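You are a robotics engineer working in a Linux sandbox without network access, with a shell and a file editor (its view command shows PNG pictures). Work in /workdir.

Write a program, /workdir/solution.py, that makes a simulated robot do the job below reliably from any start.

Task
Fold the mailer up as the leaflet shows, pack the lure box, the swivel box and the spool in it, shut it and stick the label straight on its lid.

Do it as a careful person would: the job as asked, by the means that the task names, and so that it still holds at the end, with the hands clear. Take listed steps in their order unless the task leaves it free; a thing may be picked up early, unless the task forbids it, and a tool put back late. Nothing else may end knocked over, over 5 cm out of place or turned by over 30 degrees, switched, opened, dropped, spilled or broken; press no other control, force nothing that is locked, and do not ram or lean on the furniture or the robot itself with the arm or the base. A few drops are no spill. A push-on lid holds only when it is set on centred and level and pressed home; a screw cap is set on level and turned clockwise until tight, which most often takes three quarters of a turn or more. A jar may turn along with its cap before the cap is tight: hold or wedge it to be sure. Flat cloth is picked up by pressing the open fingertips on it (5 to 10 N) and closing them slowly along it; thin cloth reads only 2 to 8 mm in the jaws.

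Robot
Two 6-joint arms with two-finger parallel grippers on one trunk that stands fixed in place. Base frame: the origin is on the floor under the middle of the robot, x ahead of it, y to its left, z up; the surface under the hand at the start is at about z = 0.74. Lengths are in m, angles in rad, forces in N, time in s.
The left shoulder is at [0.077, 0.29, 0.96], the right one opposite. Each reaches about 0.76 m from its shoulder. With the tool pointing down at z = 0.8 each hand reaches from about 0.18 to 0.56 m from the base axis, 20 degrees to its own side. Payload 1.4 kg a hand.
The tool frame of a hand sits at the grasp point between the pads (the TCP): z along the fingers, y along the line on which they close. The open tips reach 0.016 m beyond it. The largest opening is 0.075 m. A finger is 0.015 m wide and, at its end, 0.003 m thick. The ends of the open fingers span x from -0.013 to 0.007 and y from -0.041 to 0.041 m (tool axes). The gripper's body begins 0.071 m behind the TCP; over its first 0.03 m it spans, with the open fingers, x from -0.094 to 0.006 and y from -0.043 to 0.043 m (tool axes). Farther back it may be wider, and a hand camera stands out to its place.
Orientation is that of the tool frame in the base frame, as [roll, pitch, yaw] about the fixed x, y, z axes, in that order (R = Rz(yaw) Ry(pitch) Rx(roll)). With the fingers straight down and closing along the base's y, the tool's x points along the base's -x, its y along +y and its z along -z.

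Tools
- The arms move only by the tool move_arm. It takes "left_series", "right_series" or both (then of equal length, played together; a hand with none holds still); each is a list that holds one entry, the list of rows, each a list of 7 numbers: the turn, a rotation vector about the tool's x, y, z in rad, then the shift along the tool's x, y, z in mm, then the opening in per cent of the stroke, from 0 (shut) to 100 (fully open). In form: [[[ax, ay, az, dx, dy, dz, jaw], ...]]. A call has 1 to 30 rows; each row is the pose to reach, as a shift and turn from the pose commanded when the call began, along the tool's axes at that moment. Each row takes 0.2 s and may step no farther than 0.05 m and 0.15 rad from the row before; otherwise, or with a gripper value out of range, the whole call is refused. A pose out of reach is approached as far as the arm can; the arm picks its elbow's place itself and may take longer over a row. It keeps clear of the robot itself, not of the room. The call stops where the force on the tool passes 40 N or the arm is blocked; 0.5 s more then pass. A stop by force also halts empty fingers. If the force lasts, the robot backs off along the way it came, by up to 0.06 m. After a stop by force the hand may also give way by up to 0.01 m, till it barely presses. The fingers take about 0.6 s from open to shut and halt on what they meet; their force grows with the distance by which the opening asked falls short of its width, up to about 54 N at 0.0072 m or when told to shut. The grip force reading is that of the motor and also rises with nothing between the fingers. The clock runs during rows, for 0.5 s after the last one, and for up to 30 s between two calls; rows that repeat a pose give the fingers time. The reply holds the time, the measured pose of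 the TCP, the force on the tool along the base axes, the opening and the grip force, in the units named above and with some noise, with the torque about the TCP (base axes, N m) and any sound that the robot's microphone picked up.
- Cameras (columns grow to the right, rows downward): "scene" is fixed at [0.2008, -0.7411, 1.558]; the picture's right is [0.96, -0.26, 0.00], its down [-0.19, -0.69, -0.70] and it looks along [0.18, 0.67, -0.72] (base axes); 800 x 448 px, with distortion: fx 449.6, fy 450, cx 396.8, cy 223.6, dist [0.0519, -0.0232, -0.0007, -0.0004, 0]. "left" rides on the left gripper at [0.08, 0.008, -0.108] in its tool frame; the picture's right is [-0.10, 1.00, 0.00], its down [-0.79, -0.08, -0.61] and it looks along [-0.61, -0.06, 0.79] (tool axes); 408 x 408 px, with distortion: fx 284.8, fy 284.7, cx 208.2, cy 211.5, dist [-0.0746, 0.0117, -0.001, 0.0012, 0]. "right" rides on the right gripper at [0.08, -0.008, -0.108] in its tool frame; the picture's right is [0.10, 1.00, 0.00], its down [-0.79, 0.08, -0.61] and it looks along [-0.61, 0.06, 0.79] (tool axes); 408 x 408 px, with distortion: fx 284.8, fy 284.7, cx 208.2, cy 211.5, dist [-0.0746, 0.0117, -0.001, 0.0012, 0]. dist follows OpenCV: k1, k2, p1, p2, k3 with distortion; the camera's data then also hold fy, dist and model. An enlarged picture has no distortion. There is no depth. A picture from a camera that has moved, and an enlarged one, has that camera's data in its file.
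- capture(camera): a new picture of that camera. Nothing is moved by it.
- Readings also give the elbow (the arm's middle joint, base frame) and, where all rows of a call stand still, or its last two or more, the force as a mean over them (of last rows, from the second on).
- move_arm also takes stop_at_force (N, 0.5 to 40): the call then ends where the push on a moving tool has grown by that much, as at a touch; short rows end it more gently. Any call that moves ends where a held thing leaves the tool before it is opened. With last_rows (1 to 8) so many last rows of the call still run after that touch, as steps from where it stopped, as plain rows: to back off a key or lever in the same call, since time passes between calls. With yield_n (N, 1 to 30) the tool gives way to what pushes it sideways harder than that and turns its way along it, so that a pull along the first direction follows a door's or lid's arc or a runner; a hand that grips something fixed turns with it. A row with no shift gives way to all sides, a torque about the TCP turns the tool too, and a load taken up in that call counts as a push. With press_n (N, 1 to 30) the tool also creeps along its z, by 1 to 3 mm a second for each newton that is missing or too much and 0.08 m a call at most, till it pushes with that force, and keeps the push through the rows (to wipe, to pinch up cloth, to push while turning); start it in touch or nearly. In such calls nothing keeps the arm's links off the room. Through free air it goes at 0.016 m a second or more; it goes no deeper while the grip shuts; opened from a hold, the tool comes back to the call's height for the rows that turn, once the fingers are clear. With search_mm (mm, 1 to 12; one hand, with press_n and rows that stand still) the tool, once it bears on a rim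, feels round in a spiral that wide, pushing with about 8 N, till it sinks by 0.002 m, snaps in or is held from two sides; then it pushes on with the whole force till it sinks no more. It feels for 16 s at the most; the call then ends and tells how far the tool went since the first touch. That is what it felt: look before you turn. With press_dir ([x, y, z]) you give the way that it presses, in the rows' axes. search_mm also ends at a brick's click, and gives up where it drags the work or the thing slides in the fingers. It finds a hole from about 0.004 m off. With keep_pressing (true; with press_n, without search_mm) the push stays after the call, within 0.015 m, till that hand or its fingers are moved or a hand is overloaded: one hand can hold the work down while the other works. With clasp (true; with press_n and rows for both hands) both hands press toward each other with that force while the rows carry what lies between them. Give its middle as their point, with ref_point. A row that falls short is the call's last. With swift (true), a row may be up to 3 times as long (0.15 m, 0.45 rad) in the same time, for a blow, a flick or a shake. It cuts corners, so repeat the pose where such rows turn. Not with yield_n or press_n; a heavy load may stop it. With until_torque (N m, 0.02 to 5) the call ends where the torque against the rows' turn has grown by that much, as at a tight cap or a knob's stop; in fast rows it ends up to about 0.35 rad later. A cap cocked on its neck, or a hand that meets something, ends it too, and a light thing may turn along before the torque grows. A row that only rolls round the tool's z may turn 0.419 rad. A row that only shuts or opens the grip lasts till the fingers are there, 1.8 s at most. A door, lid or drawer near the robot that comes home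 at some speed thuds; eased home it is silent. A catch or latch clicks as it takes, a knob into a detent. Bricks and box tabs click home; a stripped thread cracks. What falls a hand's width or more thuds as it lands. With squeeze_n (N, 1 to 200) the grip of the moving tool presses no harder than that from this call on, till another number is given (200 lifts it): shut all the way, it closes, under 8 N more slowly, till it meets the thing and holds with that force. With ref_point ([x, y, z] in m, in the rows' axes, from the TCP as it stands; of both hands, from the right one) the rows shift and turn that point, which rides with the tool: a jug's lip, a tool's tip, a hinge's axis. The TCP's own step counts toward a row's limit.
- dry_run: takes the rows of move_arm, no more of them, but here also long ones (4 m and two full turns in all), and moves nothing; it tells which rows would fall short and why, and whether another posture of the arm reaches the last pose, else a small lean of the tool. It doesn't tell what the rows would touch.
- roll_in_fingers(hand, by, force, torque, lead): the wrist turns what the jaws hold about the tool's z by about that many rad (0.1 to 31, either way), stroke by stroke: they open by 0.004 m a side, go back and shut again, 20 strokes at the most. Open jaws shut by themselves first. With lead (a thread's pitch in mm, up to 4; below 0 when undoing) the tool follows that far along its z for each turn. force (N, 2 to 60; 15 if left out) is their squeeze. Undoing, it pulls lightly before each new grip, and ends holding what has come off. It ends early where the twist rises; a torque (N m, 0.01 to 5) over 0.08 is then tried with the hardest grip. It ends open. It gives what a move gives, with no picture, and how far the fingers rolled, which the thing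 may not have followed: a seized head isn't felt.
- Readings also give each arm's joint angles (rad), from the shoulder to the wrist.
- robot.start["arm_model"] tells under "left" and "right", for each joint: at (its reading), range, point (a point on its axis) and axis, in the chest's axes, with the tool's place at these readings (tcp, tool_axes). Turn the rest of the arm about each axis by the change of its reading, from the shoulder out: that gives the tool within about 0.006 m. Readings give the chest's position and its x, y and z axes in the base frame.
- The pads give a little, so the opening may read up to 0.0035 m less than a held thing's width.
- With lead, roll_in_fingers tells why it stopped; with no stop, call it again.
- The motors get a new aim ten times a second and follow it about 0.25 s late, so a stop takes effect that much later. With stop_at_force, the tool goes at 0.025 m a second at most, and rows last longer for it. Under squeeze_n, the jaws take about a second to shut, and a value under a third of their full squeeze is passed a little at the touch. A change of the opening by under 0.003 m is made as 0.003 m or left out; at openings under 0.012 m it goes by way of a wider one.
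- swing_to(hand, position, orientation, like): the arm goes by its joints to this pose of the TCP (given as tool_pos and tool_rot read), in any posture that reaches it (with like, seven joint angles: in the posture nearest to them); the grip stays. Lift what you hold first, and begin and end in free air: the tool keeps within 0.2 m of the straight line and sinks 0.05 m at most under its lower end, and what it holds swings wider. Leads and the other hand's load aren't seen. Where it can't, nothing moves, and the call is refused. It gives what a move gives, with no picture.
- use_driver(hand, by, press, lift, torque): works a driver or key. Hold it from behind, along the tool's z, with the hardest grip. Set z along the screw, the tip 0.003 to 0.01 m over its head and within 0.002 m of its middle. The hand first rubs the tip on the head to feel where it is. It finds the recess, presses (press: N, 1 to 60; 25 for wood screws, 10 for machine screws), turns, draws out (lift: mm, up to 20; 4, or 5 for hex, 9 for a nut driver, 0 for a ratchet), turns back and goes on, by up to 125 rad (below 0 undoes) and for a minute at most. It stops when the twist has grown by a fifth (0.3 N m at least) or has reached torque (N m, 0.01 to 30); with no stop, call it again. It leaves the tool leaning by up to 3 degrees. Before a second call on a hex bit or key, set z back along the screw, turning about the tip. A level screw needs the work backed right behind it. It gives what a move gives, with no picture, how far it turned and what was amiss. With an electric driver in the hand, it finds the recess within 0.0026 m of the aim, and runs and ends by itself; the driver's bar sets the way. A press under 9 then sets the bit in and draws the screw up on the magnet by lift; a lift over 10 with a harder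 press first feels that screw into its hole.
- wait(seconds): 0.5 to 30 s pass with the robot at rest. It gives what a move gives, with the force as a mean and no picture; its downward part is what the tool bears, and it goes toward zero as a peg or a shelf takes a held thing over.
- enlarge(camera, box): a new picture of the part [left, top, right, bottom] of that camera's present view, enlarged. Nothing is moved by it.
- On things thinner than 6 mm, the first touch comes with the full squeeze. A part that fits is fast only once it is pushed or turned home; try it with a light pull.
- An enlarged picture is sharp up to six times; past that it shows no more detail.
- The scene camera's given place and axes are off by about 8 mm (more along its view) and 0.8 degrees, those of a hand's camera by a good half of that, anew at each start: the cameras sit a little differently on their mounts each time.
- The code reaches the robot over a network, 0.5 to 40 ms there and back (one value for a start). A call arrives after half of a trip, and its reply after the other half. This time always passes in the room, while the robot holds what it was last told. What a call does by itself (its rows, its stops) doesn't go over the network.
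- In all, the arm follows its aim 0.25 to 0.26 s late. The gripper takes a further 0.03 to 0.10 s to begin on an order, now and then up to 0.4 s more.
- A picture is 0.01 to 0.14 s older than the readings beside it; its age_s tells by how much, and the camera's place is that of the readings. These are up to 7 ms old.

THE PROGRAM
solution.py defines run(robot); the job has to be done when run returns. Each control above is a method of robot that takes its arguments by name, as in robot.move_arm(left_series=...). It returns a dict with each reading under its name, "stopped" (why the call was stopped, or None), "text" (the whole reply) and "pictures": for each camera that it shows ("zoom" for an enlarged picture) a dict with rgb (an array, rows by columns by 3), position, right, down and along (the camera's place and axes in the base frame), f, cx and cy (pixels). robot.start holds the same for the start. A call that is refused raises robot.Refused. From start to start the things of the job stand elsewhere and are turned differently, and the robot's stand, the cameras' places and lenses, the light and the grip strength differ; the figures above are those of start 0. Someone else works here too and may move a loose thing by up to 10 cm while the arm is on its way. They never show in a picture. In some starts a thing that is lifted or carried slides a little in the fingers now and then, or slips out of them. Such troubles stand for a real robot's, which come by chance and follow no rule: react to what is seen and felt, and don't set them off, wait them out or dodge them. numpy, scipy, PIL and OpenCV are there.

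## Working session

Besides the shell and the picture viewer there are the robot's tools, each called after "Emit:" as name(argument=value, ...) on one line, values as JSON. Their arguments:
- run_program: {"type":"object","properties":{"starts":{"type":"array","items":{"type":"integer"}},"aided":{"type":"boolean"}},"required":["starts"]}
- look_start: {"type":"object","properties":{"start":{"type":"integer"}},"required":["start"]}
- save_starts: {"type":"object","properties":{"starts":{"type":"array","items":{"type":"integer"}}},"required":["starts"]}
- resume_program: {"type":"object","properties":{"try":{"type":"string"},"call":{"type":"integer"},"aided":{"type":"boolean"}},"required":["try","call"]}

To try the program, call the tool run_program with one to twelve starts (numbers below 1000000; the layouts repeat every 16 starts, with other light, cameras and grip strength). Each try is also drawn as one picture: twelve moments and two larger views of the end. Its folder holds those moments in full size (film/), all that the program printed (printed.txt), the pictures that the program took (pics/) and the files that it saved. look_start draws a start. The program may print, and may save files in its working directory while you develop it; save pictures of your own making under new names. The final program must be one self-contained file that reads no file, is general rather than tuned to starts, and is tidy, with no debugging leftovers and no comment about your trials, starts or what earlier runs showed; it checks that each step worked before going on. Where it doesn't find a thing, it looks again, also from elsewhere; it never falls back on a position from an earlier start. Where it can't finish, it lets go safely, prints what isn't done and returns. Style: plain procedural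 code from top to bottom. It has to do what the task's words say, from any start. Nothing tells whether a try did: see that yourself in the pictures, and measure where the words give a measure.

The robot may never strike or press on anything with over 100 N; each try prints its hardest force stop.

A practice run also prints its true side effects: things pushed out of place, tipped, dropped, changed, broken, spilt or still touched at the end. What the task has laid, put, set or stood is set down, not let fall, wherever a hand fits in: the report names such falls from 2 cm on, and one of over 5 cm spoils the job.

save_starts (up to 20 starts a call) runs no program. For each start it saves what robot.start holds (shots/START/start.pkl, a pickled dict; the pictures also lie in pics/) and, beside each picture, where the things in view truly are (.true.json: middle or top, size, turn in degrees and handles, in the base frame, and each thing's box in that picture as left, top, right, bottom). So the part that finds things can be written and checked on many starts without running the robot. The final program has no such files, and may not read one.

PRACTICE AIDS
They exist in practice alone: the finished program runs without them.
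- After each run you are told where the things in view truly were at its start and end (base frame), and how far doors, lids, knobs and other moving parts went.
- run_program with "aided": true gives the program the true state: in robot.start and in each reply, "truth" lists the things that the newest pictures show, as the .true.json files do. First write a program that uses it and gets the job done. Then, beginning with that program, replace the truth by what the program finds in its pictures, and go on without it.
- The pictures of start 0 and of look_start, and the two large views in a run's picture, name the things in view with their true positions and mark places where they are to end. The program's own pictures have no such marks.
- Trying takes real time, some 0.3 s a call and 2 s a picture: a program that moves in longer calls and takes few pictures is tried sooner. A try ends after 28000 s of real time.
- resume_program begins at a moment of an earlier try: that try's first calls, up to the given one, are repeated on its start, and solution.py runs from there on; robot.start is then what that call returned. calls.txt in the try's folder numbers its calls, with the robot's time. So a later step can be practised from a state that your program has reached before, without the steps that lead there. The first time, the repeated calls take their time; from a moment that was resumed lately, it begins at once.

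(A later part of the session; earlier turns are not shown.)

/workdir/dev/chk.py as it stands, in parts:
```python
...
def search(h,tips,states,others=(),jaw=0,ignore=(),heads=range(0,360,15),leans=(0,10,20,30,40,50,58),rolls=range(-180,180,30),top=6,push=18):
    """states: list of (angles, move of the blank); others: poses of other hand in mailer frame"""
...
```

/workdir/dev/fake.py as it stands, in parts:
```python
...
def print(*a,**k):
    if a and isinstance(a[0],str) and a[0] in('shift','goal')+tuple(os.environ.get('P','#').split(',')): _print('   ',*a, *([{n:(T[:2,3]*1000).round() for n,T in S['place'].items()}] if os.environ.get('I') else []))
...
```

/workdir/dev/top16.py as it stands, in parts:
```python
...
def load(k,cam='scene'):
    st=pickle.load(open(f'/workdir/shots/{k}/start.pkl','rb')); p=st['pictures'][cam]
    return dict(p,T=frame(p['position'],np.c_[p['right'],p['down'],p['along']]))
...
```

```bash
cd /workdir && cat src_089/70_shut.py | sed -n 1,400p; cat dev/fake.py | tail -60
```

```text
# ---------------------------------------------------------------- shutting the mailer

# Folding a wing: the front fingertip's place (x, y) and the opening, from row to row.
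WING = [(0, 126, 60, 0), (3, 126, 48, 0), (6, 123, 32, 0), (9, 114, 17, 17), (12, 100, 6, 45), (15, 85, 2, 52),
        (18, 70, 4, 48), (21, 56, 12, 39), (24, 46, 22, 28), (27, 39, 31, 19), (29, 37, 34, 16)]


def on_wing(h, x, y, width):
    return at(h, [x, y + width / 2, 120], 180, 62)


def fold_wing(h):
    """Sweep the wing round and squeeze it flat against the lid, so that it springs back to a right angle."""
    T = on_wing(h, 126, 64, 0)
    travel(h, shifted(T, along(h, [0.05, 0, 0.01])), jaw=0)
    go(h, T)
    for first in (0, 12):
        rows = np.r_[first:30, 29, 29, 27:11:-2]
        path = [ramp(t, *WING) for t in rows]
        forces = [swing(0, EX, np.degrees(np.arctan2(50 - y, x - 82)), 0, ramp(t, (2, 0), (5, 3), (19, 3), (26, 0)), -EY)
                  for t, (x, y, _) in zip(range(first, 30), path)]
        follow(h, [on_wing(h, *p) for p in path], forces + [np.zeros(3)], [p[2] / 0.75 for p in path], rest=0)
        go(h, on_wing(h, 112, 0, 54), jaw=72)
        see('wing', h); print(miss(h), S['reply'][h+'_grip_width'])


def tuck_pinch(h, angle):
    return on('tuck', {'back': 90, 'lid': angle / 12, 'tuck': angle}, at(h, [45, 246, 1.5], 225, 90, -90))


def on_side_wall():
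    return at('right', [89, -30, 78], 120, 55, -90)


def bend_tuck(h):
    """Pinch the tuck flap and bend it forward."""
    T = tuck_pinch(h, 0)
    travel(h, backed(T, 65), jaw=50)
    go(h, T, rest=1)
    go(h, T, jaw=0, rest=3)
    see('pinched', h); print(miss(h), S['reply'][h+'_grip_width'])
    top = max(t for t in range(60, 84, 2) if t == 60 or room(h, tuck_pinch(h, t)) > 0.06)
    follow(h, [tuck_pinch(h, t) for t in np.linspace(0, top, 17)], np.linspace([0, 0, 0], [0, 1.5, 0], 4))
    see('tuck', h); snap('tuck'); print(top, miss(h))
    follow(h, [tuck_pinch(h, t) for t in np.linspace(top, 42, 6)], [0, 0, 0])
    go(h, S['aim'][h], jaw=40, rest=3)
    go(h, backed(S['aim'][h], 70))


def astride(h, lid, tuck, lean):
    """The pose and the opening (mm) with the near fingertip on the tuck flap and the far one on or behind the lid."""
    angles = {'back': 90, 'lid': lid, 'tuck': tuck}
    near = 1000 * put(panel('tuck', angles), [0.015, 0.2124 + ramp(lid, (20, 0.044), (55, 0.04)), -0.001])
    face, across = panel('lid', angles), swing(0, EY, lean, 1)
    width = max((1000 * face[:3, 3] - near) @ face[:3, 2] / (across @ face[:3, 2]), ramp(tuck, (75, 70), (112, 35)))
    return at(h, near + across * width / 2, 90, lean, 90, 25), width


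def on_lid(h, lid, lean, width, radius):
    """The pose with the far fingertip on the lid, `radius` from its hinge."""
    spot = 1000 * put(panel('lid', {'back': 90, 'lid': lid}), [0.015, 0.1205 + radius / 1000, -0.001])
    return at(h, spot - swing(0, EY, lean, width / 2), 90, lean, 90, 25)


def tuck_in(h, lid, tuck):
    """Curl the tuck flap under the lid, lower it behind the front wall, and push the lid down after it."""
    held = min(lid, 36)
    knots = [(0, lid, tuck - 8, 10, 0, 0), (2, lid + 1, tuck, 10, 0, 0), (6, max(lid, 8), max(tuck + 8, 55), 10, 0.6, 3),
             (10, max(lid - 6, 7), max(tuck + 18, 75), 10, 2.4, 6), (15, max(held, 7), 100, 10, 2.4, 5.5),
             (19, max(held, 10), 121, 12, 1.2, 4.7), (25, 40, 124, 19, 0.1, 4.8), (30, 62, 124, 26, -0.2, 5.5)]
    path = [ramp(t, *knots) for t in range(31)]
    poses, widths = zip(*[astride(h, *p[:3]) for p in path])
    travel(h, raised(poses[0], 40), jaw=widths[0] / 0.75)
    go(h, poses[0])
    follow(h, poses, [[0, p[3], -p[4]] for p in path], np.array(widths) / 0.75, rest=0)
    see('in'); print(miss(h), S['reply'][h+'_grip_width'])
    pull = 0.2
    for _ in range(3):
        if miss(h)[1] > -2:
            pull = min(pull + min((miss(h)[1] + 5) / 8, 1.3), 3.2)
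            follow(h, poses[-1:] * 3, [0, -pull, -5.5])
            see('pulled'); print(pull, miss(h))
    # The near finger stays on the tuck flap till the lid is so level that the far one no longer slides down it.
    knots = [(0, 62, 26, widths[-1], pull, 5.5), (4, 72, 12, 44, pull, 9), (6, 74, 10, 44, pull, 9), (10, 84, 0, 47, 0.5 + pull / 2, 10),
             (12, 84, 0, 48, 0.5 + pull / 2, 10), (15, 88, 0, 75, pull / 2, 11), (17, 93, 4, 75, 0, 12)]
    path = [ramp(t, *knots) for t in range(1, 20)]
    follow(h, [on_lid(h, *p[:3], 48) for p in path], [[0, -p[3], -p[4]] for p in path], [p[2] / 0.75 for p in path], rest=0)
    see('down'); print(miss(h))
    let_go(h, 50)


def press_lid(h):
    angles = np.arange(53, 94, 4)
    travel(h, raised(on_lid(h, 50, 16, 75, 62), 40), jaw=100)
    go(h, on_lid(h, 50, 16, 75, 62), step=0.012)
    follow(h, [on_lid(h, a, 16, 75, 62) for a in angles], [-ramp(a, (53, 2), (62, 7), (92, 12)) * UP for a in angles], 100, rest=2)
    see('down'); snap('down'); print(miss(h))
    let_go(h, 50)


def shutting_poses():
    h = 'left'
    poses = [backed(tuck_pinch(h, 0), 65), tuck_pinch(h, 0), tuck_pinch(h, 75), raised(astride(h, 6, 25, 10)[0], 40),
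             astride(h, 10, 120, 12)[0], on_lid(h, 92, 8, 75, 46)]
    T = label_pinch(S['box'] @ LABEL_SPOT, 14, 40)
    return [(h, P, 80) for P in poses] + [('right', P, 20) for P in (T, raised(T, 80), backed(T, 40), on_side_wall())]


def fold_wings():
    for h, holder, pinch in (('right', 'left', DEEP), ('left', 'right', SHALLOW)):
        wing = ('wing', -SIDE[h])
        if S['angles'].get(wing, 0) > 60 and holder == 'left':
            continue
        look(holder, 'back', doubt=1.5)
        take_front_wall(holder, 90, 0, pinch)
        turn_front_wall(holder, 90)
        shift_mailer(holder, [(h, on_wing(h, *p), 50) for p in ((176, 64, 0), (100, 6, 45), (37, 34, 16), (70, 4, 48))]
                     + [(h, fork(h, 90, 0, 96, -21, 55), 55)], (-96, -84, -72))
        look(h, 'back')
        for _ in range(3):
            fold_wing(h)
            look(h, 'back', guesses=({wing: 92}, {wing: 10}))
            if S['angles'][wing] > 60:
                break
        else:
            raise Failed('a wing does not stay folded')
        travel(h, aside(h))
        if holder == 'right':
            mark('W')
            shift_mailer(holder, shutting_poses(), (-80, -68, -56))
        release_front_wall(holder)


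def prebend_tuck():
    """One hand holds the mailer down while the other gives the tuck flap its first bend."""
    S['angles'].update(back=90, lid=2, tuck=0)
    look('right', 'lid', doubt=1.5)
    travel('right', raised(backed(on_side_wall(), 30), 25), jaw=0)
    hold('right', on_side_wall(), 12)
    see('held'); print(miss('right'))
    for _ in range(3):
        look('left', 'lid', 'tuck')
        if S['angles']['tuck'] > 22:
            stand_aside('right')
            return
        bend_tuck('left')
        S['angles'].update(lid=6, tuck=33)
    raise Failed('the tuck flap does not stay bent')


def shut_lid():
    h = 'left'
    states = [dict(lid=lid, tuck=tuck) for lid, tuck in ((6, 35), (25, 70), (50, 56), (55, 110), (72, 98), (90, 90))]
    for _ in range(4):
        lid, tuck = look(h, 'lid', 'tuck', doubt=1.5, guesses=states)
        if lid > 84:
            S['angles'].update(lid=90, tuck=90)
            return
        if lid > 44 and lid + tuck > 145:
            press_lid(h)
        else:
            need(lid < 42, 'the tuck flap lies outside the front wall')
            tuck_in(h, lid, tuck)
    raise Failed('the lid is not shut')
            if i==0: but=tuple(n for n in S['place'] if (n=='open mailer' and not (w in ('pick','set_aside') or TRAV and w=='carry_in')) or (n in ITEMS and w in('pick','carry_in','set_aside')) or (n=='feeder' and w=='take_label'))
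            r=REC.setdefault((w,h[0]),dict(room=(99,0),ap=999,cl=999,z=999,rows=0))
            r['room']=min(r['room'],(round(m.min()),int(m.argmin())+1)); r['ap']=min(r['ap'],round(1000*apart_(h,T,O))); r['cl']=min(r['cl'],round(1000*clearance(X,but).min())); r['z']=min(r['z'],round(1000*(put(T,BODY)[:,2].min()-TABLE)))
        r['rows']+=len(p)+3
        if os.environ.get('V') and w in os.environ['V'].split(','):
            T=p[-1]; X=hand_points(T,j[-1]); c=clearance(X,but); q=joints_for(h,T)-S['offset'][h]; O=S['aim'][OTHER[h]]
            aps=[round(1000*apart_(h,P,O)) for P in p]; rm=[round(np.degrees(room(h,P))) for P in p]; cl=[round(1000*clearance(hand_points(P,j[-1]),but).min()) for P in p]
            if min(aps)<5 or min(rm)<4 or min(cl)<3: _print('  ',w,h[0],inspect.stack(0)[2].function,inspect.stack(0)[3].function,'tip',(T[:3,3]*1000).round(),'q',np.degrees(q).round(),'ap',min(aps),aps[-1],np.argmin(aps),len(p),'room',min(rm),rm[-1],'cl',min(cl),cl[-1],(lambda Y:(Y[clearance(Y,but).argmin()]*1000).round())(hand_points(p[int(np.argmin(cl))],j[-1])),'from',(cur[h][:3,3]*1000).round())
        S['jaw'][h]=j[-1]
    for h,p in paths.items(): S['aim'][h]=p[-1]
    return True
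def reachable(p): return True
def hand(h): return S['aim'][h]
class Reply(dict):
    def __getitem__(s,k):
        if k=='text': return 'click'
        if k.endswith('width'): return S.get('w',0.0085)
        return 0
def see(*a,**k): pass
snap2=snap=mark=see
_print=print
def print(*a,**k):
    if a and isinstance(a[0],str) and a[0] in('shift','goal')+tuple(os.environ.get('P','#').split(',')): _print('   ',*a, *([{n:(T[:2,3]*1000).round() for n,T in S['place'].items()}] if os.environ.get('I') else []))
def picture(h): return dict(camera=h)
def held_label(pic,angles): return hand("right") @ inv(label_pinch(np.eye(4), *angles)) @ label_bend(np.eye(4), angles[1])
def fit_mailer(pic,free,doubt,guesses):
    if len(guesses)>3: lid,tuck=S['seq'].pop(0); S['angles'].update(lid=lid,tuck=tuck)
    else: S['angles'].update(guesses[0])
    if 'tuck' in free and len(guesses)==1: pass
    for n in free: S['angles'].setdefault(n,0)
    if 'back' in free and S['angles']['back']<80: S['angles']['back']=34 if S['tipped'] else 25
    return True
def find_best(pics,name,z=0): return S['place'].get(name) if name in ITEMS else (S['place']['feeder'] if z==FEEDER_TOP else S['box']@LABEL_SPOT)
def front_ear_shade(h): return 0.8*(('front ear',-SIDE[h]) in S['angles'])
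def is_packed(name):
    heading = np.degrees(yaw_of(S['box'])); view('left', put(S['box'], [0, -0.01, 0.02]), heading + np.array([15, 30, 45]), (10, 18, 26), 0.37, 0.55); return True
_pick=pick
def pick(name,f):
    S['w']=SIZES[name][1]/1000; r=_pick(name,f); S['w']=0.0085; return r
_tl=take_label
def dryrun(k):
    global find_best
    REC.clear(); tr=use(k); S.update(held={},pinch={h:DEEP for h in HANDS},angles={},tipped=False); S.setdefault('grey',{})
    fb=find_best; find_best=REAL; map_table(S['overview']); find_best=fb
    S['reply']=Reply(); S['seq']=[(2,0),(5,37),(7,57),(7,57),(52,57),(52,57),(5,55),(5,55),(55,115),(90,90)]; S.pop('lid creased',0); S['clicks']=0; S['robot']=type('R',(),dict(start={'left_tool_pos':[1e-4*k+1e-6]}))
    for n in ITEMS: S['place'].setdefault(n,tr.get(n))
    if 'feeder' not in S['place']:
        L=tr['label']; L=flat(*L[:2,3],yaw_of(L),FEEDER_TOP); S['place']['feeder']=L if L[0,1]>0 else L@frame(R=turn(2,np.pi))
    g=globals(); mt=g['map_table']; g['map_table']=lambda o:None
    try:
        make_ready(None); fold_up()
        for n in ITEMS: pack(n)
        REC.clear(); fold_wing('right'); fold_wing('left'); prebend_tuck(); shut_lid(); S['w']=0.0002; stick_label()
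        for h in HANDS: travel(h,parked(h))
    except Failed as e: _print('FAILED',e)
    g['map_table']=mt
    _print(k,'rows',sum(r['rows'] for r in REC.values()),'; '.join(f"{w}.{h} "+' '.join(f'{a}={r[a]}' for a,bad in (('room',r['room'][0]<4),('ap',r['ap']<5),('cl',r['cl']<3),('z',r['z']<8)) if bad) for (w,h),r in REC.items() if r['room'][0]<4 or r['ap']<5 or r['cl']<3 or r['z']<8))
src=open('/workdir/src/35_things.py').read(); ns={}
exec(src[src.index('def find_best'):src.index('def map_table')].replace('def find_best','def REAL'))
for k in map(int,sys.argv[1:]): dryrun(k)
```

```bash
cd /workdir && python3 - <<'E'
import re,glob
src=''.join(open(f).read() for f in sorted(glob.glob('src/[1-8]*.py')))
for n in ['play','move','go','follow','hold','stand_aside','travel','let_go','miss','look','aside']:
    m=re.search(r'^def %s\(.*?(?=^def |^# ---|\Z)'%n,src,re.S|re.M); print(m.group(0).rstrip()); print()
E
ls -ldt --time-style=full-iso tries/* 2>/dev/null | head -40 | awk '{print $7,$9}' | tr '\n' ' '; ls
```

```text
def play(paths, jaw=None, push=None, **options):
    """Run the hands through their lists of poses, a pose a row. False if that was cut short.
    A hand's opening (per cent) and push are one for all poses or one for each."""
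    count = max(len(p) for p in paths.values())
    jaws = {h: np.ravel((jaw or {}).get(h, S['jaw'][h])).tolist() for h in paths}
    S['jaw'].update({h: j[-1] for h, j in jaws.items()})
    orders = {h: orders_for(h, (list(p) + [p[-1]] * count)[:count], np.array((push or {}).get(h, S['push'][h]), float))
              for h, p in paths.items()}
    stops = [{h: (orders[h][k], jaws[h][min(k, len(jaws[h]) - 1)]) for h in paths} for k in range(count)]
    idle = {h: (S['order'][h], S['jaw'][h]) for h in HANDS if h not in paths}
    jolts = 0
    for attempt in range(8):
        stops = send(stops, **options)
        if stops is None:
            return True
        cause, short = S['reply']['stopped'] or '', re.search(r'short by ([\d.]+) m and ([\d.]+) rad', S['reply']['text'])
        for h in HANDS:     # an early end takes both hands' orders back
            sync(h)
        if idle:
            send([idle] * 2)
        # A row that is nearly reached, a jolt, or card that brushed past open fingers is no reason to give up.
        if not cause and short and float(short[1]) < 0.03 and float(short[2]) < 0.15:
            if not stops:
                return True
            stops = stops[min(attempt, 2, len(stops) - 1):]
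        elif 'force' in cause and jolts < 2:
            jolts += 1
        elif 'left the tool' not in cause or not all(j for h, (_, j) in {**idle, **stops[0]}.items() if h + ' hand' in cause):
            break
    for h in paths:
        S['aim'][h], S['sense'][h], S['push'][h] = hand(h), np.zeros(6), np.zeros(3)
    return False

def move(h, *stops, step=0.02, jaw=None, push=None, rest=0, **options):
    """Move one hand in straight lines through the stops."""
    path = lines(S['aim'][h], stops, step)
    return play({h: path + path[-1:] * rest}, None if jaw is None else {h: jaw},
                None if push is None else {h: push}, **options)

def go(h, *stops, **options):
    need(move(h, *stops, **options))

def follow(h, poses, forces=None, jaw=None, rest=1, **options):
    need(play({h: list(poses) + [poses[-1]] * rest}, None if jaw is None else {h: jaw},
              None if forces is None else {h: along(h, forces)}, **options))

def hold(h, T, force=18):
    """Come down with shut fingers and keep pressing."""
    go(h, raised(T, 25), raised(T, 13), raised(T, 8), raised(T, 4), T, jaw=0)
    need(any(move(h, T, push=-share * force * UP, rest=2) for share in (1, 0.8, 0.6)))

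def stand_aside(h):
    let_go(h, 45)
    travel(h, aside(h))

def travel(h, *stops, jaw=None):
    """Go through free air, from stop to stop."""
    follow(h, [T for A, B in zip((S['aim'][h],) + stops, stops) for T in arc(h, A, B)], jaw=jaw, rest=0)

def let_go(h, mm=30):
    go(h, S['aim'][h], push=np.zeros(3), rest=1)
    go(h, raised(S['aim'][h], mm))

def miss(h):
    """How far the fingertips are from their aim."""
    return mirror(h, 1000 * (hand(h)[:3, 3] - S['aim'][h][:3, 3]) @ S['box'][:3, :3])

def look(h, *free, doubt=1, guesses=({},), offset=0):
    """Look at the mailer from this hand's side, and measure its place and these crease angles."""
    corners = np.vstack(mailer_solids(S['box'], S['angles']))
    target = (corners.min(0) + corners.max(0)) / 2 + offset
    lean = ramp(target[2] - TABLE, (0.05, 15), (0.11, 35))
    springy = tuple(name for name in ('front', 'back', 'lid', ('wing', -1), ('wing', 1)) if S['angles'] and name not in free)
    for attempt, turned in enumerate(((160, 145, 130), (125, 110, 140), (185, 170, 155), (160, 145, 130))):
        headings = (np.degrees(yaw_of(S['box'])) + 90 if S['angles'] else 0) - SIDE[h] * (np.array(turned) - 90)
        pic = view(h, target, headings, (lean, lean + 10, lean - 12), 0.42)
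        if fit_mailer(pic, free, doubt, guesses) or attempt and fit_mailer(pic, free + springy, doubt, guesses):
            return [S['angles'][name] for name in free]
        moved = None if S['angles'] else find_blank([pic], np.radians(np.arange(0, 360, 5)))
        if moved is not None:
            S['box'], target = moved, put(moved, [0, 0.08, 0])
        doubt += 1.5
    raise Failed('the mailer does not look as it should')

def aside(h):
    """Out of the other hand's way, above the mailer's flaps."""
    x, y = S['box'][:2, 3]
    return pointing([x - 0.07, y + 0.26 * SIDE[h], 0.9], -12 * SIDE[h], 5)

dev
old
pics
runs
shots
solution.py
src
src_071
src_072
src_074
src_075
src_084
src_088
src_089
start0
v
```

```bash
cd /workdir && python3 - <<'E'
import re,glob
src=''.join(open(f).read() for f in sorted(glob.glob('src/[1-8]*.py')))
for n in ['orders_for','send','sync']:
    m=re.search(r'^def %s\(.*?(?=^def |^# ---|\Z)'%n,src,re.S|re.M); print(m.group(0).rstrip()); print()
E
ls -ldt --time-style=full-iso runs/* | head -70 | awk '{print substr($7,1,8),$9}' | tr '\n' ' '
```

```text
def orders_for(h, poses, push):
    """The joint orders that take the hand through the poses. The push is one to end with, or one for each pose."""
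    if push.ndim == 1:
        push = np.linspace(S['push'][h], push, len(poses) + 1)[1:]
    orders, last, give = [], joints_for(h, S['aim'][h]), sag(h, joints_for(h, S['aim'][h]), S['push'][h])
    for k, T in enumerate(poses):
        q, force = joints_for(h, T), push[min(k, len(push) - 1)]
        before, give = give, sag(h, q, force) if force.any() else np.zeros(6)
        S['sense'][h] = np.clip(S['sense'][h] + (q - last + give - before) / 0.002, -1, 1)
        orders.append(q - S['offset'][h] + trailing(q, S['sense'][h]) + give)
        last = q
    S['aim'][h], S['push'][h] = poses[-1], push[-1]
    return orders

def send(stops, **options):
    """Send the hands through a list of joint orders with openings. If that ends early, returns what is left."""
    rows, last = [], S['order']
    for stop in stops:
        n = max(rows_needed(h, last[h], q) for h, (q, _) in stop.items())
        rows += [{h: (last[h] + (q - last[h]) * i / n, opening) for h, (q, opening) in stop.items()} for i in range(1, n + 1)]
        last = {h: q for h, (q, _) in stop.items()}
    for first in range(0, len(rows), 30):
        series, part = {}, rows[first:first + 30]
        for h in last:
            start = TO_TIP @ inv(forward(h, S['order'][h]))
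            series[h + '_series'] = [[row(start @ forward(h, stop[h][0]), stop[h][1]) for stop in part]]
            S['order'][h] = part[-1][h][0]
        note(S['robot'].move_arm(**series, **options))
        if S['reply']['stopped']:
            number = re.search(r'row (\d+)', S['reply']['stopped'])
            return rows[first + (max(int(number[1]) - 2, 0) if number else 0):]
        number = re.search(r'out of reach.*?row (\d+)', S['reply']['text'])
        if number:
            return rows[first + int(number[1]):]
    return None

def sync(h):
    """Make the hand's order, and our record of it, the place where it is."""
    T = read_pose(h) @ inv(TO_TIP)
    try:
        note(S['robot'].swing_to(hand=h, position=T[:3, 3].tolist(), like=list(S['reply'][h + '_joint angles']),
                                 orientation=Rot.from_matrix(T[:3, :3]).as_euler('xyz').tolist()))
    except S['robot'].Refused:
        pass
    S['order'][h] = joints_for(h, T @ TO_TIP)

08:38:02 runs/091_start133 08:33:24 runs/091_start138 08:33:07 runs/091_start139 08:32:57 runs/091_start126 08:32:27 runs/091_start136 08:30:58 runs/091_start135 08:29:57 runs/091_start134 08:26:34 runs/091_start128 08:26:28 runs/091_start137 08:26:24 runs/091_start131 08:25:00 runs/091_start132 08:24:42 runs/091_start140 07:25:33 runs/089_start123 07:25:30 runs/089_start124 07:25:14 runs/089_start126 07:24:52 runs/089_start120 07:24:48 runs/089_start129 07:24:19 runs/089_start121 07:24:18 runs/089_start131 07:24:17 runs/089_start122 07:23:50 runs/089_start130 07:23:46 runs/089_start125 07:23:21 runs/089_start127 07:22:47 runs/089_start128 06:55:54 runs/088_start119 06:54:20 runs/088_start117 06:54:17 runs/088_start108 06:54:00 runs/088_start114 06:53:52 runs/088_start115 06:53:49 runs/088_start116 06:52:58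 runs/088_start109 06:52:45 runs/088_start110 06:52:43 runs/088_start111 06:44:55 runs/088_start113 06:40:58 runs/088_start112 06:37:40 runs/088_start118 06:27:47 runs/087_start46 06:25:01 runs/086_start46 06:23:46 runs/085_start46 05:53:00 runs/084_start44 05:51:56 runs/084_start43 05:51:46 runs/084_start39 05:51:11 runs/084_start36 05:51:07 runs/084_start35 05:51:02 runs/084_start33 05:51:00 runs/084_start46 05:50:59 runs/084_start42 05:49:44 runs/084_start32 05:49:11 runs/084_start38 05:40:25 runs/084_start34 05:39:23 runs/084_start40 05:25:05 runs/083_start31 05:23:06 runs/082_start31 05:21:13 runs/081_start31 05:19:14 runs/080_start31 05:12:46 runs/079_start31 05:07:46 runs/078_start31 05:05:50 runs/077_start31 05:00:06 runs/076_start31 04:11:43 runs/075_start28 04:02:56 runs/075_start29 04:00:50 runs/075_start21 04:00:37 runs/075_start25 04:00:29 runs/075_start31 03:49:16 runs/075_start30 03:49:12 runs/075_start23 03:47:04 runs/075_start19 03:46:11 runs/075_start18 03:45:09 runs/075_start17 03:30:34 runs/075_start27 
```

```bash
cd /workdir && for d in $(ls -dt runs/* | head -12); do echo "== $d"; grep -n -A1 -E "^(curled|in|pulled|down)" $d/printed.txt | head -14 | cut -c1-220; done | head -150
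```

```text
== runs/091_start133
== runs/091_start138
== runs/091_start139
== runs/091_start126
== runs/091_start136
== runs/091_start135
== runs/091_start134
== runs/091_start128
== runs/091_start137
== runs/091_start131
== runs/091_start132
== runs/091_start140
```

```bash
cd /workdir && ls runs/091_start139 | head; tail -c 3500 runs/091_start132/printed.txt | cut -c1-260; grep -n "def see" -A22 dev/*.py src/*.py | head -50; ls -lt --time-style=full-iso dev | head -8
```

```text
calls.txt
film
film.png
log.pkl
look085.jpg
look085.pkl
look097.jpg
look097.pkl
look108.jpg
look108.pkl
2077 s; 
dev/dbg.py:75:def see(tag,cam='scene',box=False):
dev/dbg.py-76-    peek(cam); say(tag); a=true_angles()
dev/dbg.py-77-    if box: S['box']=tbox()
dev/dbg.py-78-    return a
dev/dbg.py-79-def rel(h,name):
dev/dbg.py-80-    T=inv(tbox()@panel(name,true_angles()))@hand(h); print('   tip',h[0],'on',name,T[:3,3]*1000,'z',T[:3,2].round(2)*100,'w',S['reply'][h+'_grip_width'])
dev/dbg.py-81-def report_fit(pic,free,state,share):
dev/dbg.py-82-    R=S['robot']
dev/dbg.py-83-    if not hasattr(R,'n'): return
dev/dbg.py-84-    M,ang=state; t=true_angles(); out=''
dev/dbg.py-85-    if 'mailer' in R.truth and 'C' in S:
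dev/dbg.py-86-        d=inv(M)@S['C']@true_flat(); out=f"err({d[0,3]*1000:.0f},{d[1,3]*1000:.0f},{np.degrees(yaw_of(d)):.1f})"
dev/dbg.py-87-    print(f"  [{R.n}] look {pic['camera'][0]} {share:.2f} M({M[0,3]*1000:.0f},{M[1,3]*1000:.0f},{np.degrees(yaw_of(M)):.0f})",out,' '.join(f"{SHORT[KEYS[k]]}={ang[k]:.0f}/{t.get(k,-99):.0f}" for k in free))
dev/dbg.py-88-    im=cv2.resize(pic['rgb'],None,fx=1.5,fy=1.5)[...,::-1].copy()
dev/dbg.py-89-    for X in mailer_solids(M,ang): cv2.polylines(im,[cv2.convexHull(np.int32(8*(1.5*project(pic,X)+.25)))],True,(255,0,0),1,cv2.LINE_AA,3)
dev/dbg.py-90-    cv2.imwrite(f'look{R.n:03d}.jpg',im)
dev/dbg.py-91-    pickle.dump((dict(pic),free,{k:S[k] for k in ('box','angles','tipped')},t),open(f'look{R.n:03d}.pkl','wb'))
dev/dbg.py-92-def true_flat():
dev/dbg.py-93-    m=S['robot'].truth['mailer']; return true_box()@frame([0,0.0475*(np.cos(np.radians(m['tilt']))-1)*bool(S.get('tipped')),0])
dev/dbg.py-94-def draw(name,pic,solids):
dev/dbg.py-95-    if not hasattr(S['robot'],'n'): return
dev/dbg.py-96-    im=cv2.resize(pic['rgb'],None,fx=3,fy=3)[...,::-1].copy()
dev/dbg.py-97-    for X in solids: cv2.polylines(im,[cv2.convexHull(np.int32(8*(3*project(pic,X)+1)))],True,(255,0,0),1,cv2.LINE_AA,3)
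--
dev/fake.py:36:def see(*a,**k): pass
dev/fake.py-37-snap2=snap=mark=see
dev/fake.py-38-_print=print
dev/fake.py-39-def print(*a,**k):
dev/fake.py-40-    if a and isinstance(a[0],str) and a[0] in('shift','goal')+tuple(os.environ.get('P','#').split(',')): _print('   ',*a, *([{n:(T[:2,3]*1000).round() for n,T in S['place'].items()}] if os.environ.get('I') else []))
dev/fake.py-41-def picture(h): return dict(camera=h)
dev/fake.py-42-def held_label(pic,angles): return hand("right") @ inv(label_pinch(np.eye(4), *angles)) @ label_bend(np.eye(4), angles[1])
dev/fake.py-43-def fit_mailer(pic,free,doubt,guesses):
dev/fake.py-44-    if len(guesses)>3: lid,tuck=S['seq'].pop(0); S['angles'].update(lid=lid,tuck=tuck)
dev/fake.py-45-    else: S['angles'].update(guesses[0])
dev/fake.py-46-    if 'tuck' in free and len(guesses)==1: pass
dev/fake.py-47-    for n in free: S['angles'].setdefault(n,0)
dev/fake.py-48-    if 'back' in free and S['angles']['back']<80: S['angles']['back']=34 if S['tipped'] else 25
dev/fake.py-49-    return True
dev/fake.py-50-def find_best(pics,name,z=0): return S['place'].get(name) if name in ITEMS else (S['place']['feeder'] if z==FEEDER_TOP else S['box']@LABEL_SPOT)
dev/fake.py-51-def front_ear_shade(h): return 0.8*(('front ear',-SIDE[h]) in S['angles'])
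dev/fake.py-52-def is_packed(name):
dev/fake.py-53-    heading = np.degrees(yaw_of(S['box'])); view('left', put(S['box'], [0, -0.01, 0.02]), heading + np.array([15, 30, 45]), (10, 18, 26), 0.37, 0.55); return True
dev/fake.py-54-_pick=pick
dev/fake.py-55-def pick(name,f):
dev/fake.py-56-    S['w']=SIZES[name][1]/1000; r=_pick(name,f); S['w']=0.0085; return r
dev/fake.py-57-_tl=take_label
dev/fake.py-58-def dryrun(k):
--
dev/mock.py:25:def see(tag,cam='scene',box=False,**k): return dict(S['angles'])
dev/mock.py-26-def snap(*a,**k): pass
total 1664
-rw-r--r-- 1 agent agent     963 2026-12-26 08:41:04.240916203 +0000 c1.py
-rw-r--r-- 1 agent agent    8536 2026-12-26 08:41:04.239279373 +0000 curlsim.py
-rw-r--r-- 1 agent agent    1660 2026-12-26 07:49:08.960140858 +0000 e42.py
-rw-r--r-- 1 agent agent    5464 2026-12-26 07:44:38.997762219 +0000 fake.py
-rw-r--r-- 1 agent agent    8260 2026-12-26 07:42:31.163717929 +0000 dbg.py
-rw-r--r-- 1 agent agent    1537 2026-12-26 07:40:20.584811472 +0000 w2.py
-rw-r--r-- 1 agent agent     909 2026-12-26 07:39:17.477364323 +0000 w1.py
```

```bash
cd /workdir && python3 - <<'E'
import pickle,glob,re
for d in sorted(glob.glob('runs/091_*')):
    try: L=pickle.load(open(d+'/log.pkl','rb'))
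    except Exception as e: print(d,e); continue
    t=L if isinstance(L,str) else ('\n'.join(map(str,L)) if isinstance(L,list) else str(type(L)))
    ls=t.split('\n')
    ii=[i for i,l in enumerate(ls) if 'curled' in l]
    print(d,type(L),len(ls),[ ' | '.join(x[:150] for x in ls[i:i+2]) for i in ii[:1]])
E
ls runs/091_start132; cat dev/c1.py; cat dev/e42.py
```

```text
runs/091_start126 <class 'list'> 14227 []
runs/091_start128 <class 'list'> 11194 []
runs/091_start131 <class 'list'> 11168 []
runs/091_start132 <class 'list'> 10587 []
runs/091_start133 <class 'list'> 15734 []
runs/091_start134 <class 'list'> 12683 []
runs/091_start135 <class 'list'> 13488 []
runs/091_start136 <class 'list'> 14497 []
runs/091_start137 <class 'list'> 10981 []
runs/091_start138 <class 'list'> 14718 []
runs/091_start139 <class 'list'> 14511 []
runs/091_start140 <class 'list'> 10544 []
calls.txt
film
film.png
log.pkl
look071.jpg
look071.pkl
look081.jpg
look081.pkl
look093.jpg
look093.pkl
look102.jpg
look102.pkl
look116.jpg
look116.pkl
look131.jpg
look131.pkl
look144.jpg
look144.pkl
look159.jpg
look159.pkl
look177.jpg
look177.pkl
look190.jpg
look190.pkl
look207.jpg
look207.pkl
look217.jpg
look217.pkl
look226.jpg
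look226.pkl
look243.jpg
look243.pkl
look260.jpg
look260.pkl
look278.jpg
look278.pkl
look288.jpg
look288.pkl
look299.jpg
look299.pkl
look305.jpg
look305.pkl
look308.jpg
look308.pkl
look315.jpg
look315.pkl
look326.jpg
look326.pkl
look335.jpg
look335.pkl
look338.jpg
look338.pkl
look344.jpg
look344.pkl
look357.jpg
look357.pkl
look365.jpg
look365.pkl
look370.jpg
look370.pkl
look387.jpg
look387.pkl
look396.jpg
look396.pkl
look414.jpg
look414.pkl
look430.jpg
look430.pkl
look443.jpg
look443.pkl
look445.jpg
look445.pkl
out.txt
pics
printed.txt
s352_tuck.png
s392_down.png
s405_pinch.jpg
s408_twisted.jpg
s414_held.jpg
solution.py
state_B.pkl
state_D.pkl
state_E2.pkl
state_H1.pkl
state_H2.pkl
state_L.pkl
state_P.pkl
state_V.pkl
state_fold_up224.pkl
state_lambda306.pkl
state_lambda336.pkl
state_lambda71.pkl
state_pack_items276.pkl
state_prebend_tuck368.pkl
state_retire451.pkl
state_shut_lid396.pkl
state_shut_lid445.pkl
state_slid.pkl
state_stick_label443.pkl
exec(open('/workdir/dev/curlsim.py').read())
S['lid creased']=8
L,T=7,61
tail=[(19,10,121,44,12,1.2,4.7),(25,40,124,41.7,19,.1,4.8),(30,62,124,40,26,-.2,5.5)]
if sys.argv[1]=='a':
  rep('old first',simulate(*old(6,37,31),6,37,N=200)); rep('091',simulate(*conv(tucking(L,T)),L,T,N=200)); rep('A',simulate(*old(L,T,31),L,T,N=200))
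else:
  rep('A2',simulate(*kn([(0,L,T-8,44,10,0,0),(2,L,T,44,10,0,0),(6,L+4,T+14,42,10,.5,2.2),(10,L+5,92,41,10,1.3,3.8),(15,L+5,108,42,10,1.5,4.6)]+[(19,L+6,121,44,12,1.2,4.7)]+tail[1:],((90,72),(114,35))),L,T,N=200))
  rep('A3',simulate(*kn([(0,L,T-8,42,10,0,0),(2,L,T,42,10,0,0),(6,L+3,T+12,40,10,.6,3),(10,L+3,88,39,10,1.8,5),(15,L+4,106,41,10,1.8,5.2)]+[(19,L+6,121,43,12,1.2,4.7)]+tail[1:],((85,72),(113,35))),L,T,N=200))
  rep('A4',simulate(*kn([(0,L,T-8,44,10,0,0),(2,L,T,44,10,0,0),(6,L+1,T+8,43,10,.6,3),(10,L,T+18,42,10,2.4,6),(15,L,100,42,10,2.4,5.5)]+[(19,L+3,121,44,12,1.2,4.7)]+tail[1:],((85,72),(112,35))),L,T,N=200))
_run=run; _prebend=prebend_tuck; _attempt=attempt
def prebend_tuck():
    _prebend()
    if S.get('provoke'):
        S['provoke']=False; S['provoked']=True; h='left'; print('PROVOKE')
        travel('right', raised(backed(on_side_wall(), 30), 25), jaw=0); hold('right', on_side_wall(), 12)
        P=lambda a: on_lid(h,a,ramp(a,(10,-12),(50,10)),0,72)
        travel(h,raised(P(0),110),jaw=0); go(h,P(0))
        A=np.arange(8,56,4); follow(h,[P(a) for a in A],[swing(0,UP,a,0,3.5,-EY) for a in A]); see('half')
        stand_aside('right')
        A=np.arange(56,90,4); follow(h,[P(a) for a in A],[swing(0,UP,a,0,3.5,-EY) for a in A]); see('provoked'); let_go(h,70); travel(h,aside(h))
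_label=stick_label
def stick_label():
    if not S.get('provoked'): _label()
def attempt(step,tries):
    def logged():
        try: step()
        except Failed as e:
            print('FAILED',e,[f'{x.name}:{x.lineno}' for x in traceback.extract_tb(e.__traceback__)[1:]]); snap('fail'); say('fail'); raise
        mark(step.__name__.strip('<>')+str(S['robot'].n))
    return _attempt(logged,tries)
_cal=calibrate
def calibrate():
    o=_cal()
    if 'mailer' in S['robot'].truth: S['C']=S['box']@inv(true_box())
    S['provoke']=min(abs(S['robot'].start['left_tool_pos'][0]-x) for x in (.268,.378,.3072))<.0004
    return o
def run(robot):
    out=sys.stdout; sys.stdout=open('out.txt','w',buffering=1); t0=time.time()
    try: guarded(lambda:_run(Spy(robot)),LIMIT)
    finally: sys.stdout=out
    L=open('out.txt').read().split('\n'); print(round(time.time()-t0),'s;',' | '.join([l[:160] for l in L if 'FAILED' in l or 'Error' in l or 'Gave' in l or 'PROVOKE' in l]))
```

```bash
cd /workdir && for d in runs/091_*; do echo "== $d"; grep -A1 -E "curled| in " $d/out.txt | grep -v '^--' | head -4 | cut -c1-190 | tr '\n' '|'; echo; done; for d in runs/084_start4[2346] runs/084_start3[2569]; do echo "== $d"; grep -A1 -E "\] in " $d/out.txt | grep -v '^--' | head -2 | cut -c1-190| tr '\n' '|'; echo; done
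```

```text
== runs/091_start126
  ! 44 None ['every row is in reach']|goal [438. -56.] -98.0 0.2666873986541644 0.45600000000000107|  ! 45 None ['every row is in reach']|  ! 46 None ['every row is in reach']|
== runs/091_start128
  ! 50 None ['every row is in reach']|goal [439.  60.] -94.0 0.2681657388081041 0.5080000000000011|  ! 51 None ['every row is in reach']|  ! 52 None ['every row is in reach']|
== runs/091_start131
  ! 52 None ['every row is in reach']|  ! 53 None ['every row is in reach']|goal [414.  60.] -100.0 0.32448965253770873 0.5680000000000012|  ! 54 None ['every row is in reach']|
== runs/091_start132
  ! 52 None ['every row is in reach']|goal [451.  60.] -92.0 0.2644918321193208 0.6200000000000012|  ! 53 None ['every row is in reach']|  ! 54 None ['every row is in reach']|
== runs/091_start133
  ! 44 None ['every row is in reach']|goal [438. -45.] -98.0 0.21285131456392808 0.4720000000000011|  ! 45 None ['every row is in reach']|  ! 46 None ['every row is in reach']|
== runs/091_start134
  ! 52 None ['every row is in reach']|goal [451.  60.] -92.0 0.2752668532710172 0.6120000000000012|  ! 53 None ['every row is in reach']|  ! 54 None ['every row is in reach']|
== runs/091_start135
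  ! 52 None ['every row is in reach']|  ! 53 None ['every row is in reach']|goal [445. -29.] -96.00000000000001 0.21742038216632548 0.5320000000000011|  ! 54 None ['every row is in reach']|
== runs/091_start136
  ! 48 None ['every row is in reach']|goal [414.  41.] -98.0 0.269098315500512 0.5360000000000011|  ! 49 None ['every row is in reach']|  ! 50 None ['every row is in reach']|
== runs/091_start137
  ! 44 None ['every row is in reach']|goal [458.  52.] -92.0 0.3089219939082446 0.6160000000000012|  ! 45 None ['every row is in reach']|  ! 46 None ['every row is in reach']|
== runs/091_start138
  ! 48 None ['every row is in reach']|goal [445. -26.] -96.00000000000001 0.26377356821797926 0.4840000000000011|  ! 49 None ['every row is in reach']|  ! 50 None ['every row is in reach']|
== runs/091_start139
  ! 48 None ['every row is in reach']|  ! 49 None ['every row is in reach']|goal [464.  60.] -92.0 0.3240229107514551 0.5840000000000012|  ! 50 None ['every row is in reach']|
== runs/091_start140
  ! 50 None ['every row is in reach']|goal [445.  76.] -92.0 0.2755890444215966 0.6160000000000012|  ! 51 None ['every row is in reach']|  ! 52 None ['every row is in reach']|
== runs/084_start42

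== runs/084_start43

== runs/084_start44

== runs/084_start46

== runs/084_start32

== runs/084_start35

== runs/084_start36

== runs/084_start39
```

```bash
cd /workdir && for d in runs/091_*; do echo "== $d"; grep -v '^  !' $d/out.txt | grep -A1 -E "curled|\bin\b" | grep -v '^--' | head -4 | cut -c1-190 | tr '\n' '|'; echo; done; for d in runs/084_start4[2346] runs/084_start3[2569]; do echo "== $d"; grep -v '^  !' $d/out.txt | grep -A1 -E "\bin\b"| grep -v '^--' | head -2 | cut -c1-190| tr '\n' '|'; echo; done
```

```text
== runs/091_start126
[401] curled: M(445,-21,741,y-74,t0) F~=90 B~=90 Lid=12 Tuck=119 lfe~=89 lbe~=89 lO~=90 lT=81 lI~=98 lW=89 rfe=89 rbe=89 rO=90 rT=90 rI=89 rW=91|[ 5.8  6.1 -5.8]|[415] in: M(493,-7,741,y-82,t0) F=91 B=91 Lid=83 Tuck=62 lfe~=89 lbe~=89 lO=90 lT=81 lI=98 lW=89 rfe=89 rbe~=90 rO~=90 rT~=90 rI~=89 rW=91|[ 19.9 -12.3 -26.3] 0.0445|
== runs/091_start128
[407] curled: M(475,40,741,y-61,t0) F~=90 B~=90 Lid=12 Tuck=121 lfe~=89 lbe~=89 lO~=90 lT=82 lI~=97 lW=92 rfe=90 rbe=90 rO=90 rT=89 rI=90 rW=90|[ 4.   6.2 -7.1]|[421] in: M(475,40,741,y-60,t0) F=90 B=91 Lid=39 Tuck=139 lfe~=89 lbe~=89 lO=90 lT=82 lI=97 lW=92 rfe~=89 rbe~=90 rO~=90 rT=89 rI~=90 rW=90|[ 2.6 12.3  4.9] 0.0437|
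== runs/091_start131
[423] curled: M(458,39,741,y-59,t0) F=90 B~=90 Lid=14 Tuck=117 lfe~=89 lbe~=89 lO~=90 lT=82 lI~=97 lW=92 rfe=90 rbe~=90 rO=90 rT=91 rI=89 rW=92|[ 3.6  5.3 -5.8]|[437] in: M(459,39,741,y-59,t0) F=90 B=91 Lid=46 Tuck=133 lfe=89 lbe~=89 lO=90 lT=82 lI=98 lW=92 rfe~=90 rbe~=90 rO~=90 rT~=91 rI~=89 rW=92|[0.7 9.  5.6] 0.0441|
== runs/091_start132
[361] curled: M(488,34,741,y-59,t0) F~=90 B~=89 Lid=13 Tuck=118 lfe~=89 lbe~=89 lO~=90 lT=82 lI~=97 lW=90 rfe=90 rbe=90 rO=90 rT=91 rI=88 rW=91|[ 4.9  4.5 -6.3]|[375] in: M(488,34,741,y-59,t0) F=90 B=91 Lid=37 Tuck=138 lfe=89 lbe~=89 lO=90 lT=82 lI=98 lW=90 rfe~=89 rbe~=90 rO~=90 rT~=91 rI~=88 rW=91|[ 2.  12.1  8.9] 0.0437|
== runs/091_start133
[364] curled: M(462,-28,741,y-64,t0) F=90 B~=90 Lid=6 Tuck=102 lfe~=89 lbe~=89 lO~=90 lT~=81 lI~=98 lW=89 rfe=90 rbe=90 rO=90 rT=91 rI=88 rW=92|[ 3.3 15.3 12.5]|[409] curled: M(469,-30,741,y-60,t0) F=90 B~=89 Lid=35 Tuck=114 lfe~=89 lbe~=89 lO~=90 lT=81 lI~=99 lW=89 rfe=90 rbe=90 rO=90 rT=94 rI=85 rW=92|[ 7.5  5.7 -7.6]|
== runs/091_start134
[398] curled: M(472,41,741,y-60,t0) F~=90 B~=90 Lid=12 Tuck=120 lfe~=89 lbe~=89 lO~=90 lT=80 lI~=99 lW=90 rfe=90 rbe=90 rO=90 rT=91 rI=88 rW=91|[ 4.2  5.7 -6.5]|[412] in: M(511,66,741,y-68,t0) F=90 B=91 Lid=84 Tuck=60 lfe~=89 lbe~=89 lO=90 lT=80 lI=99 lW=90 rfe=89 rbe~=90 rO~=90 rT~=91 rI~=88 rW=91|[ 13.2  -8.  -15.3] 0.0441|
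== runs/091_start135
[403] curled: M(461,7,741,y-57,t0) F=90 B~=90 Lid=10 Tuck=120 lfe~=89 lbe~=89 lO~=90 lT=82 lI~=98 lW=90 rfe=90 rbe~=90 rO=90 rT=90 rI=89 rW=91|[ 3.5  7.  -5.9]|[417] in: M(505,38,741,y-66,t0) F=91 B~=91 Lid=81 Tuck=59 lfe=89 lbe~=89 lO=90 lT=81 lI=98 lW=90 rfe=89 rbe~=90 rO~=90 rT~=90 rI~=89 rW=91|[ 16.   -9.9 -20. ] 0.0443|
== runs/091_start136
[377] curled: M(465,-8,741,y-58,t0) F=90 B~=90 Lid=10 Tuck=120 lfe~=89 lbe~=89 lO~=90 lT=81 lI~=98 lW=91 rfe=90 rbe~=90 rO=90 rT=92 rI=88 rW=90|[ 5.   4.5 -7.1]|[406] in: M(400,-56,741,y-38,t0) F=90 B=91 Lid=60 Tuck=119 lfe~=89 lbe~=89 lO=90 lT=80 lI=99 lW=91 rfe~=89 rbe~=90 rO~=90 rT=92 rI~=88 rW=90|[3.4 0.2 2.2] 0.0451|
== runs/091_start137
[372] curled: M(484,37,741,y-57,t0) F=90 B~=90 Lid=14 Tuck=120 lfe~=89 lbe~=89 lO~=90 lT=82 lI~=98 lW=92 rfe=90 rbe~=90 rO=90 rT=91 rI=89 rW=90|[ 3.9  6.4 -6.2]|[386] in: M(475,32,741,y-56,t0) F=90 B=91 Lid=29 Tuck=142 lfe~=89 lbe~=89 lO=90 lT=82 lI=98 lW=92 rfe~=89 rbe~=90 rO~=90 rT=91 rI~=88 rW=90|[ 0.2 12.   3.2] 0.044|
== runs/091_start138
[371] curled: M(458,-33,741,y-63,t0) F=90 B~=90 Lid=1 Tuck=107 lfe~=89 lbe~=89 lO~=90 lT=80 lI~=99 lW=89 rfe=90 rbe~=90 rO=90 rT=90 rI=89 rW=91|[ 3.4 18.   8.6]|[400] in: M(534,-1,741,y-89,t0) F=90 B=91 Lid=82 Tuck=56 lfe=89 lbe~=89 lO=90 lT=80 lI=100 lW=89 rfe~=89 rbe~=90 rO~=90 rT~=90 rI~=90 rW=91|[  5.1  -7.1 -14. ] 0.0437|
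== runs/091_start139
[392] curled: M(466,37,741,y-60,t0) F=90 B~=90 Lid=12 Tuck=120 lfe~=89 lbe~=89 lO~=90 lT~=81 lI~=98 lW=91 rfe=90 rbe=90 rO=90 rT=92 rI=88 rW=91|[ 3.9  7.1 -6.8]|[406] in: M(508,69,741,y-66,t0) F=91 B~=91 Lid=82 Tuck=61 lfe~=89 lbe~=89 lO=90 lT=80 lI=99 lW=91 rfe=89 rbe~=90 rO~=90 rT=92 rI~=88 rW=91|[ 15.4 -11.6 -20.7] 0.0458|
== runs/091_start140
[412] curled: M(461,55,741,y-59,t0) F=90 B=91 Lid=9 Tuck=121 lfe~=89 lbe~=89 lO~=90 lT=82 lI~=98 lW=88 rfe~=90 rbe~=90 rO=90 rT=90 rI=89 rW=91|[ 2.   9.2 -6.3]|[426] in: M(464,60,741,y-61,t0) F=89 B=89 Lid=-2 Tuck=124 lfe~=89 lbe~=89 lO=90 lT=81 lI=98 lW=88 rfe~=90 rbe~=90 rO~=90 rT=90 rI~=89 rW=91|[ 10.6  -2.1 -10.9] 0.0441|
== runs/084_start42
[380] in: M(482,-25,741,y-61,t0) F=90 B=91 Lid=44 Tuck=136 lfe=89 lbe~=89 lO=90 lT=81 lI=99 lW=89 rfe~=89 rbe~=89 rO~=90 rT~=92 rI~=88 rW=91|[2.1 5.2 4.4] 0.0431|
== runs/084_start43
[404] in: M(482,28,741,y-65,t0) F=90 B=91 Lid=70 Tuck=116 lfe=89 lbe~=89 lO=90 lT=81 lI=98 lW=91 rfe~=90 rbe~=90 rO~=90 rT~=92 rI~=87 rW=90|[ 3.9 -4.7 -5.3] 0.043|
== runs/084_start44
[432] in: M(477,66,741,y-62,t0) F=90 B=91 Lid=70 Tuck=108 lfe=89 lbe~=89 lO=90 lT=81 lI=98 lW=89 rfe~=90 rbe~=89 rO~=90 rT~=91 rI~=88 rW=90|[ 3.  -6.8 -5.1] 0.0447|
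== runs/084_start46
[405] in: M(427,-45,741,y-82,t0) F=90 B=91 Lid=50 Tuck=131 lfe~=89 lbe=89 lO=90 lT=82 lI=98 lW=90 rfe~=89 rbe~=89 rO~=90 rT~=91 rI~=89 rW=91|[3.9 3.1 4. ] 0.0435|
== runs/084_start32
[359] in: M(504,58,741,y-65,t0) F=90 B=91 Lid=49 Tuck=134 lfe~=89 lbe~=89 lO=90 lT=82 lI=97 lW=92 rfe~=89 rbe~=89 rO~=90 rT=90 rI~=89 rW=91|[3.7 5.7 2.1] 0.0432|
== runs/084_start35
[404] in: M(458,34,741,y-60,t0) F=90 B=91 Lid=56 Tuck=127 lfe=89 lbe~=89 lO=90 lT=82 lI=98 lW=92 rfe~=89 rbe~=89 rO~=90 rT~=90 rI~=89 rW=92|[ 4.1 -0.1  0.3] 0.0435|
== runs/084_start36
[375] in: M(502,29,741,y-62,t0) F=90 B=91 Lid=48 Tuck=131 lfe~=89 lbe=89 lO=90 lT=81 lI=98 lW=90 rfe~=89 rbe~=89 rO~=90 rT~=90 rI~=89 rW=91|[2.9 4.2 4.7] 0.0448|
== runs/084_start39
[413] in: M(466,-1,741,y-61,t0) F=90 B=91 Lid=56 Tuck=128 lfe=89 lbe~=89 lO=90 lT=81 lI=98 lW=92 rfe~=89 rbe~=89 rO~=90 rT~=90 rI~=89 rW=92|[ 2.8 -0.3  1.7] 0.0429|
```

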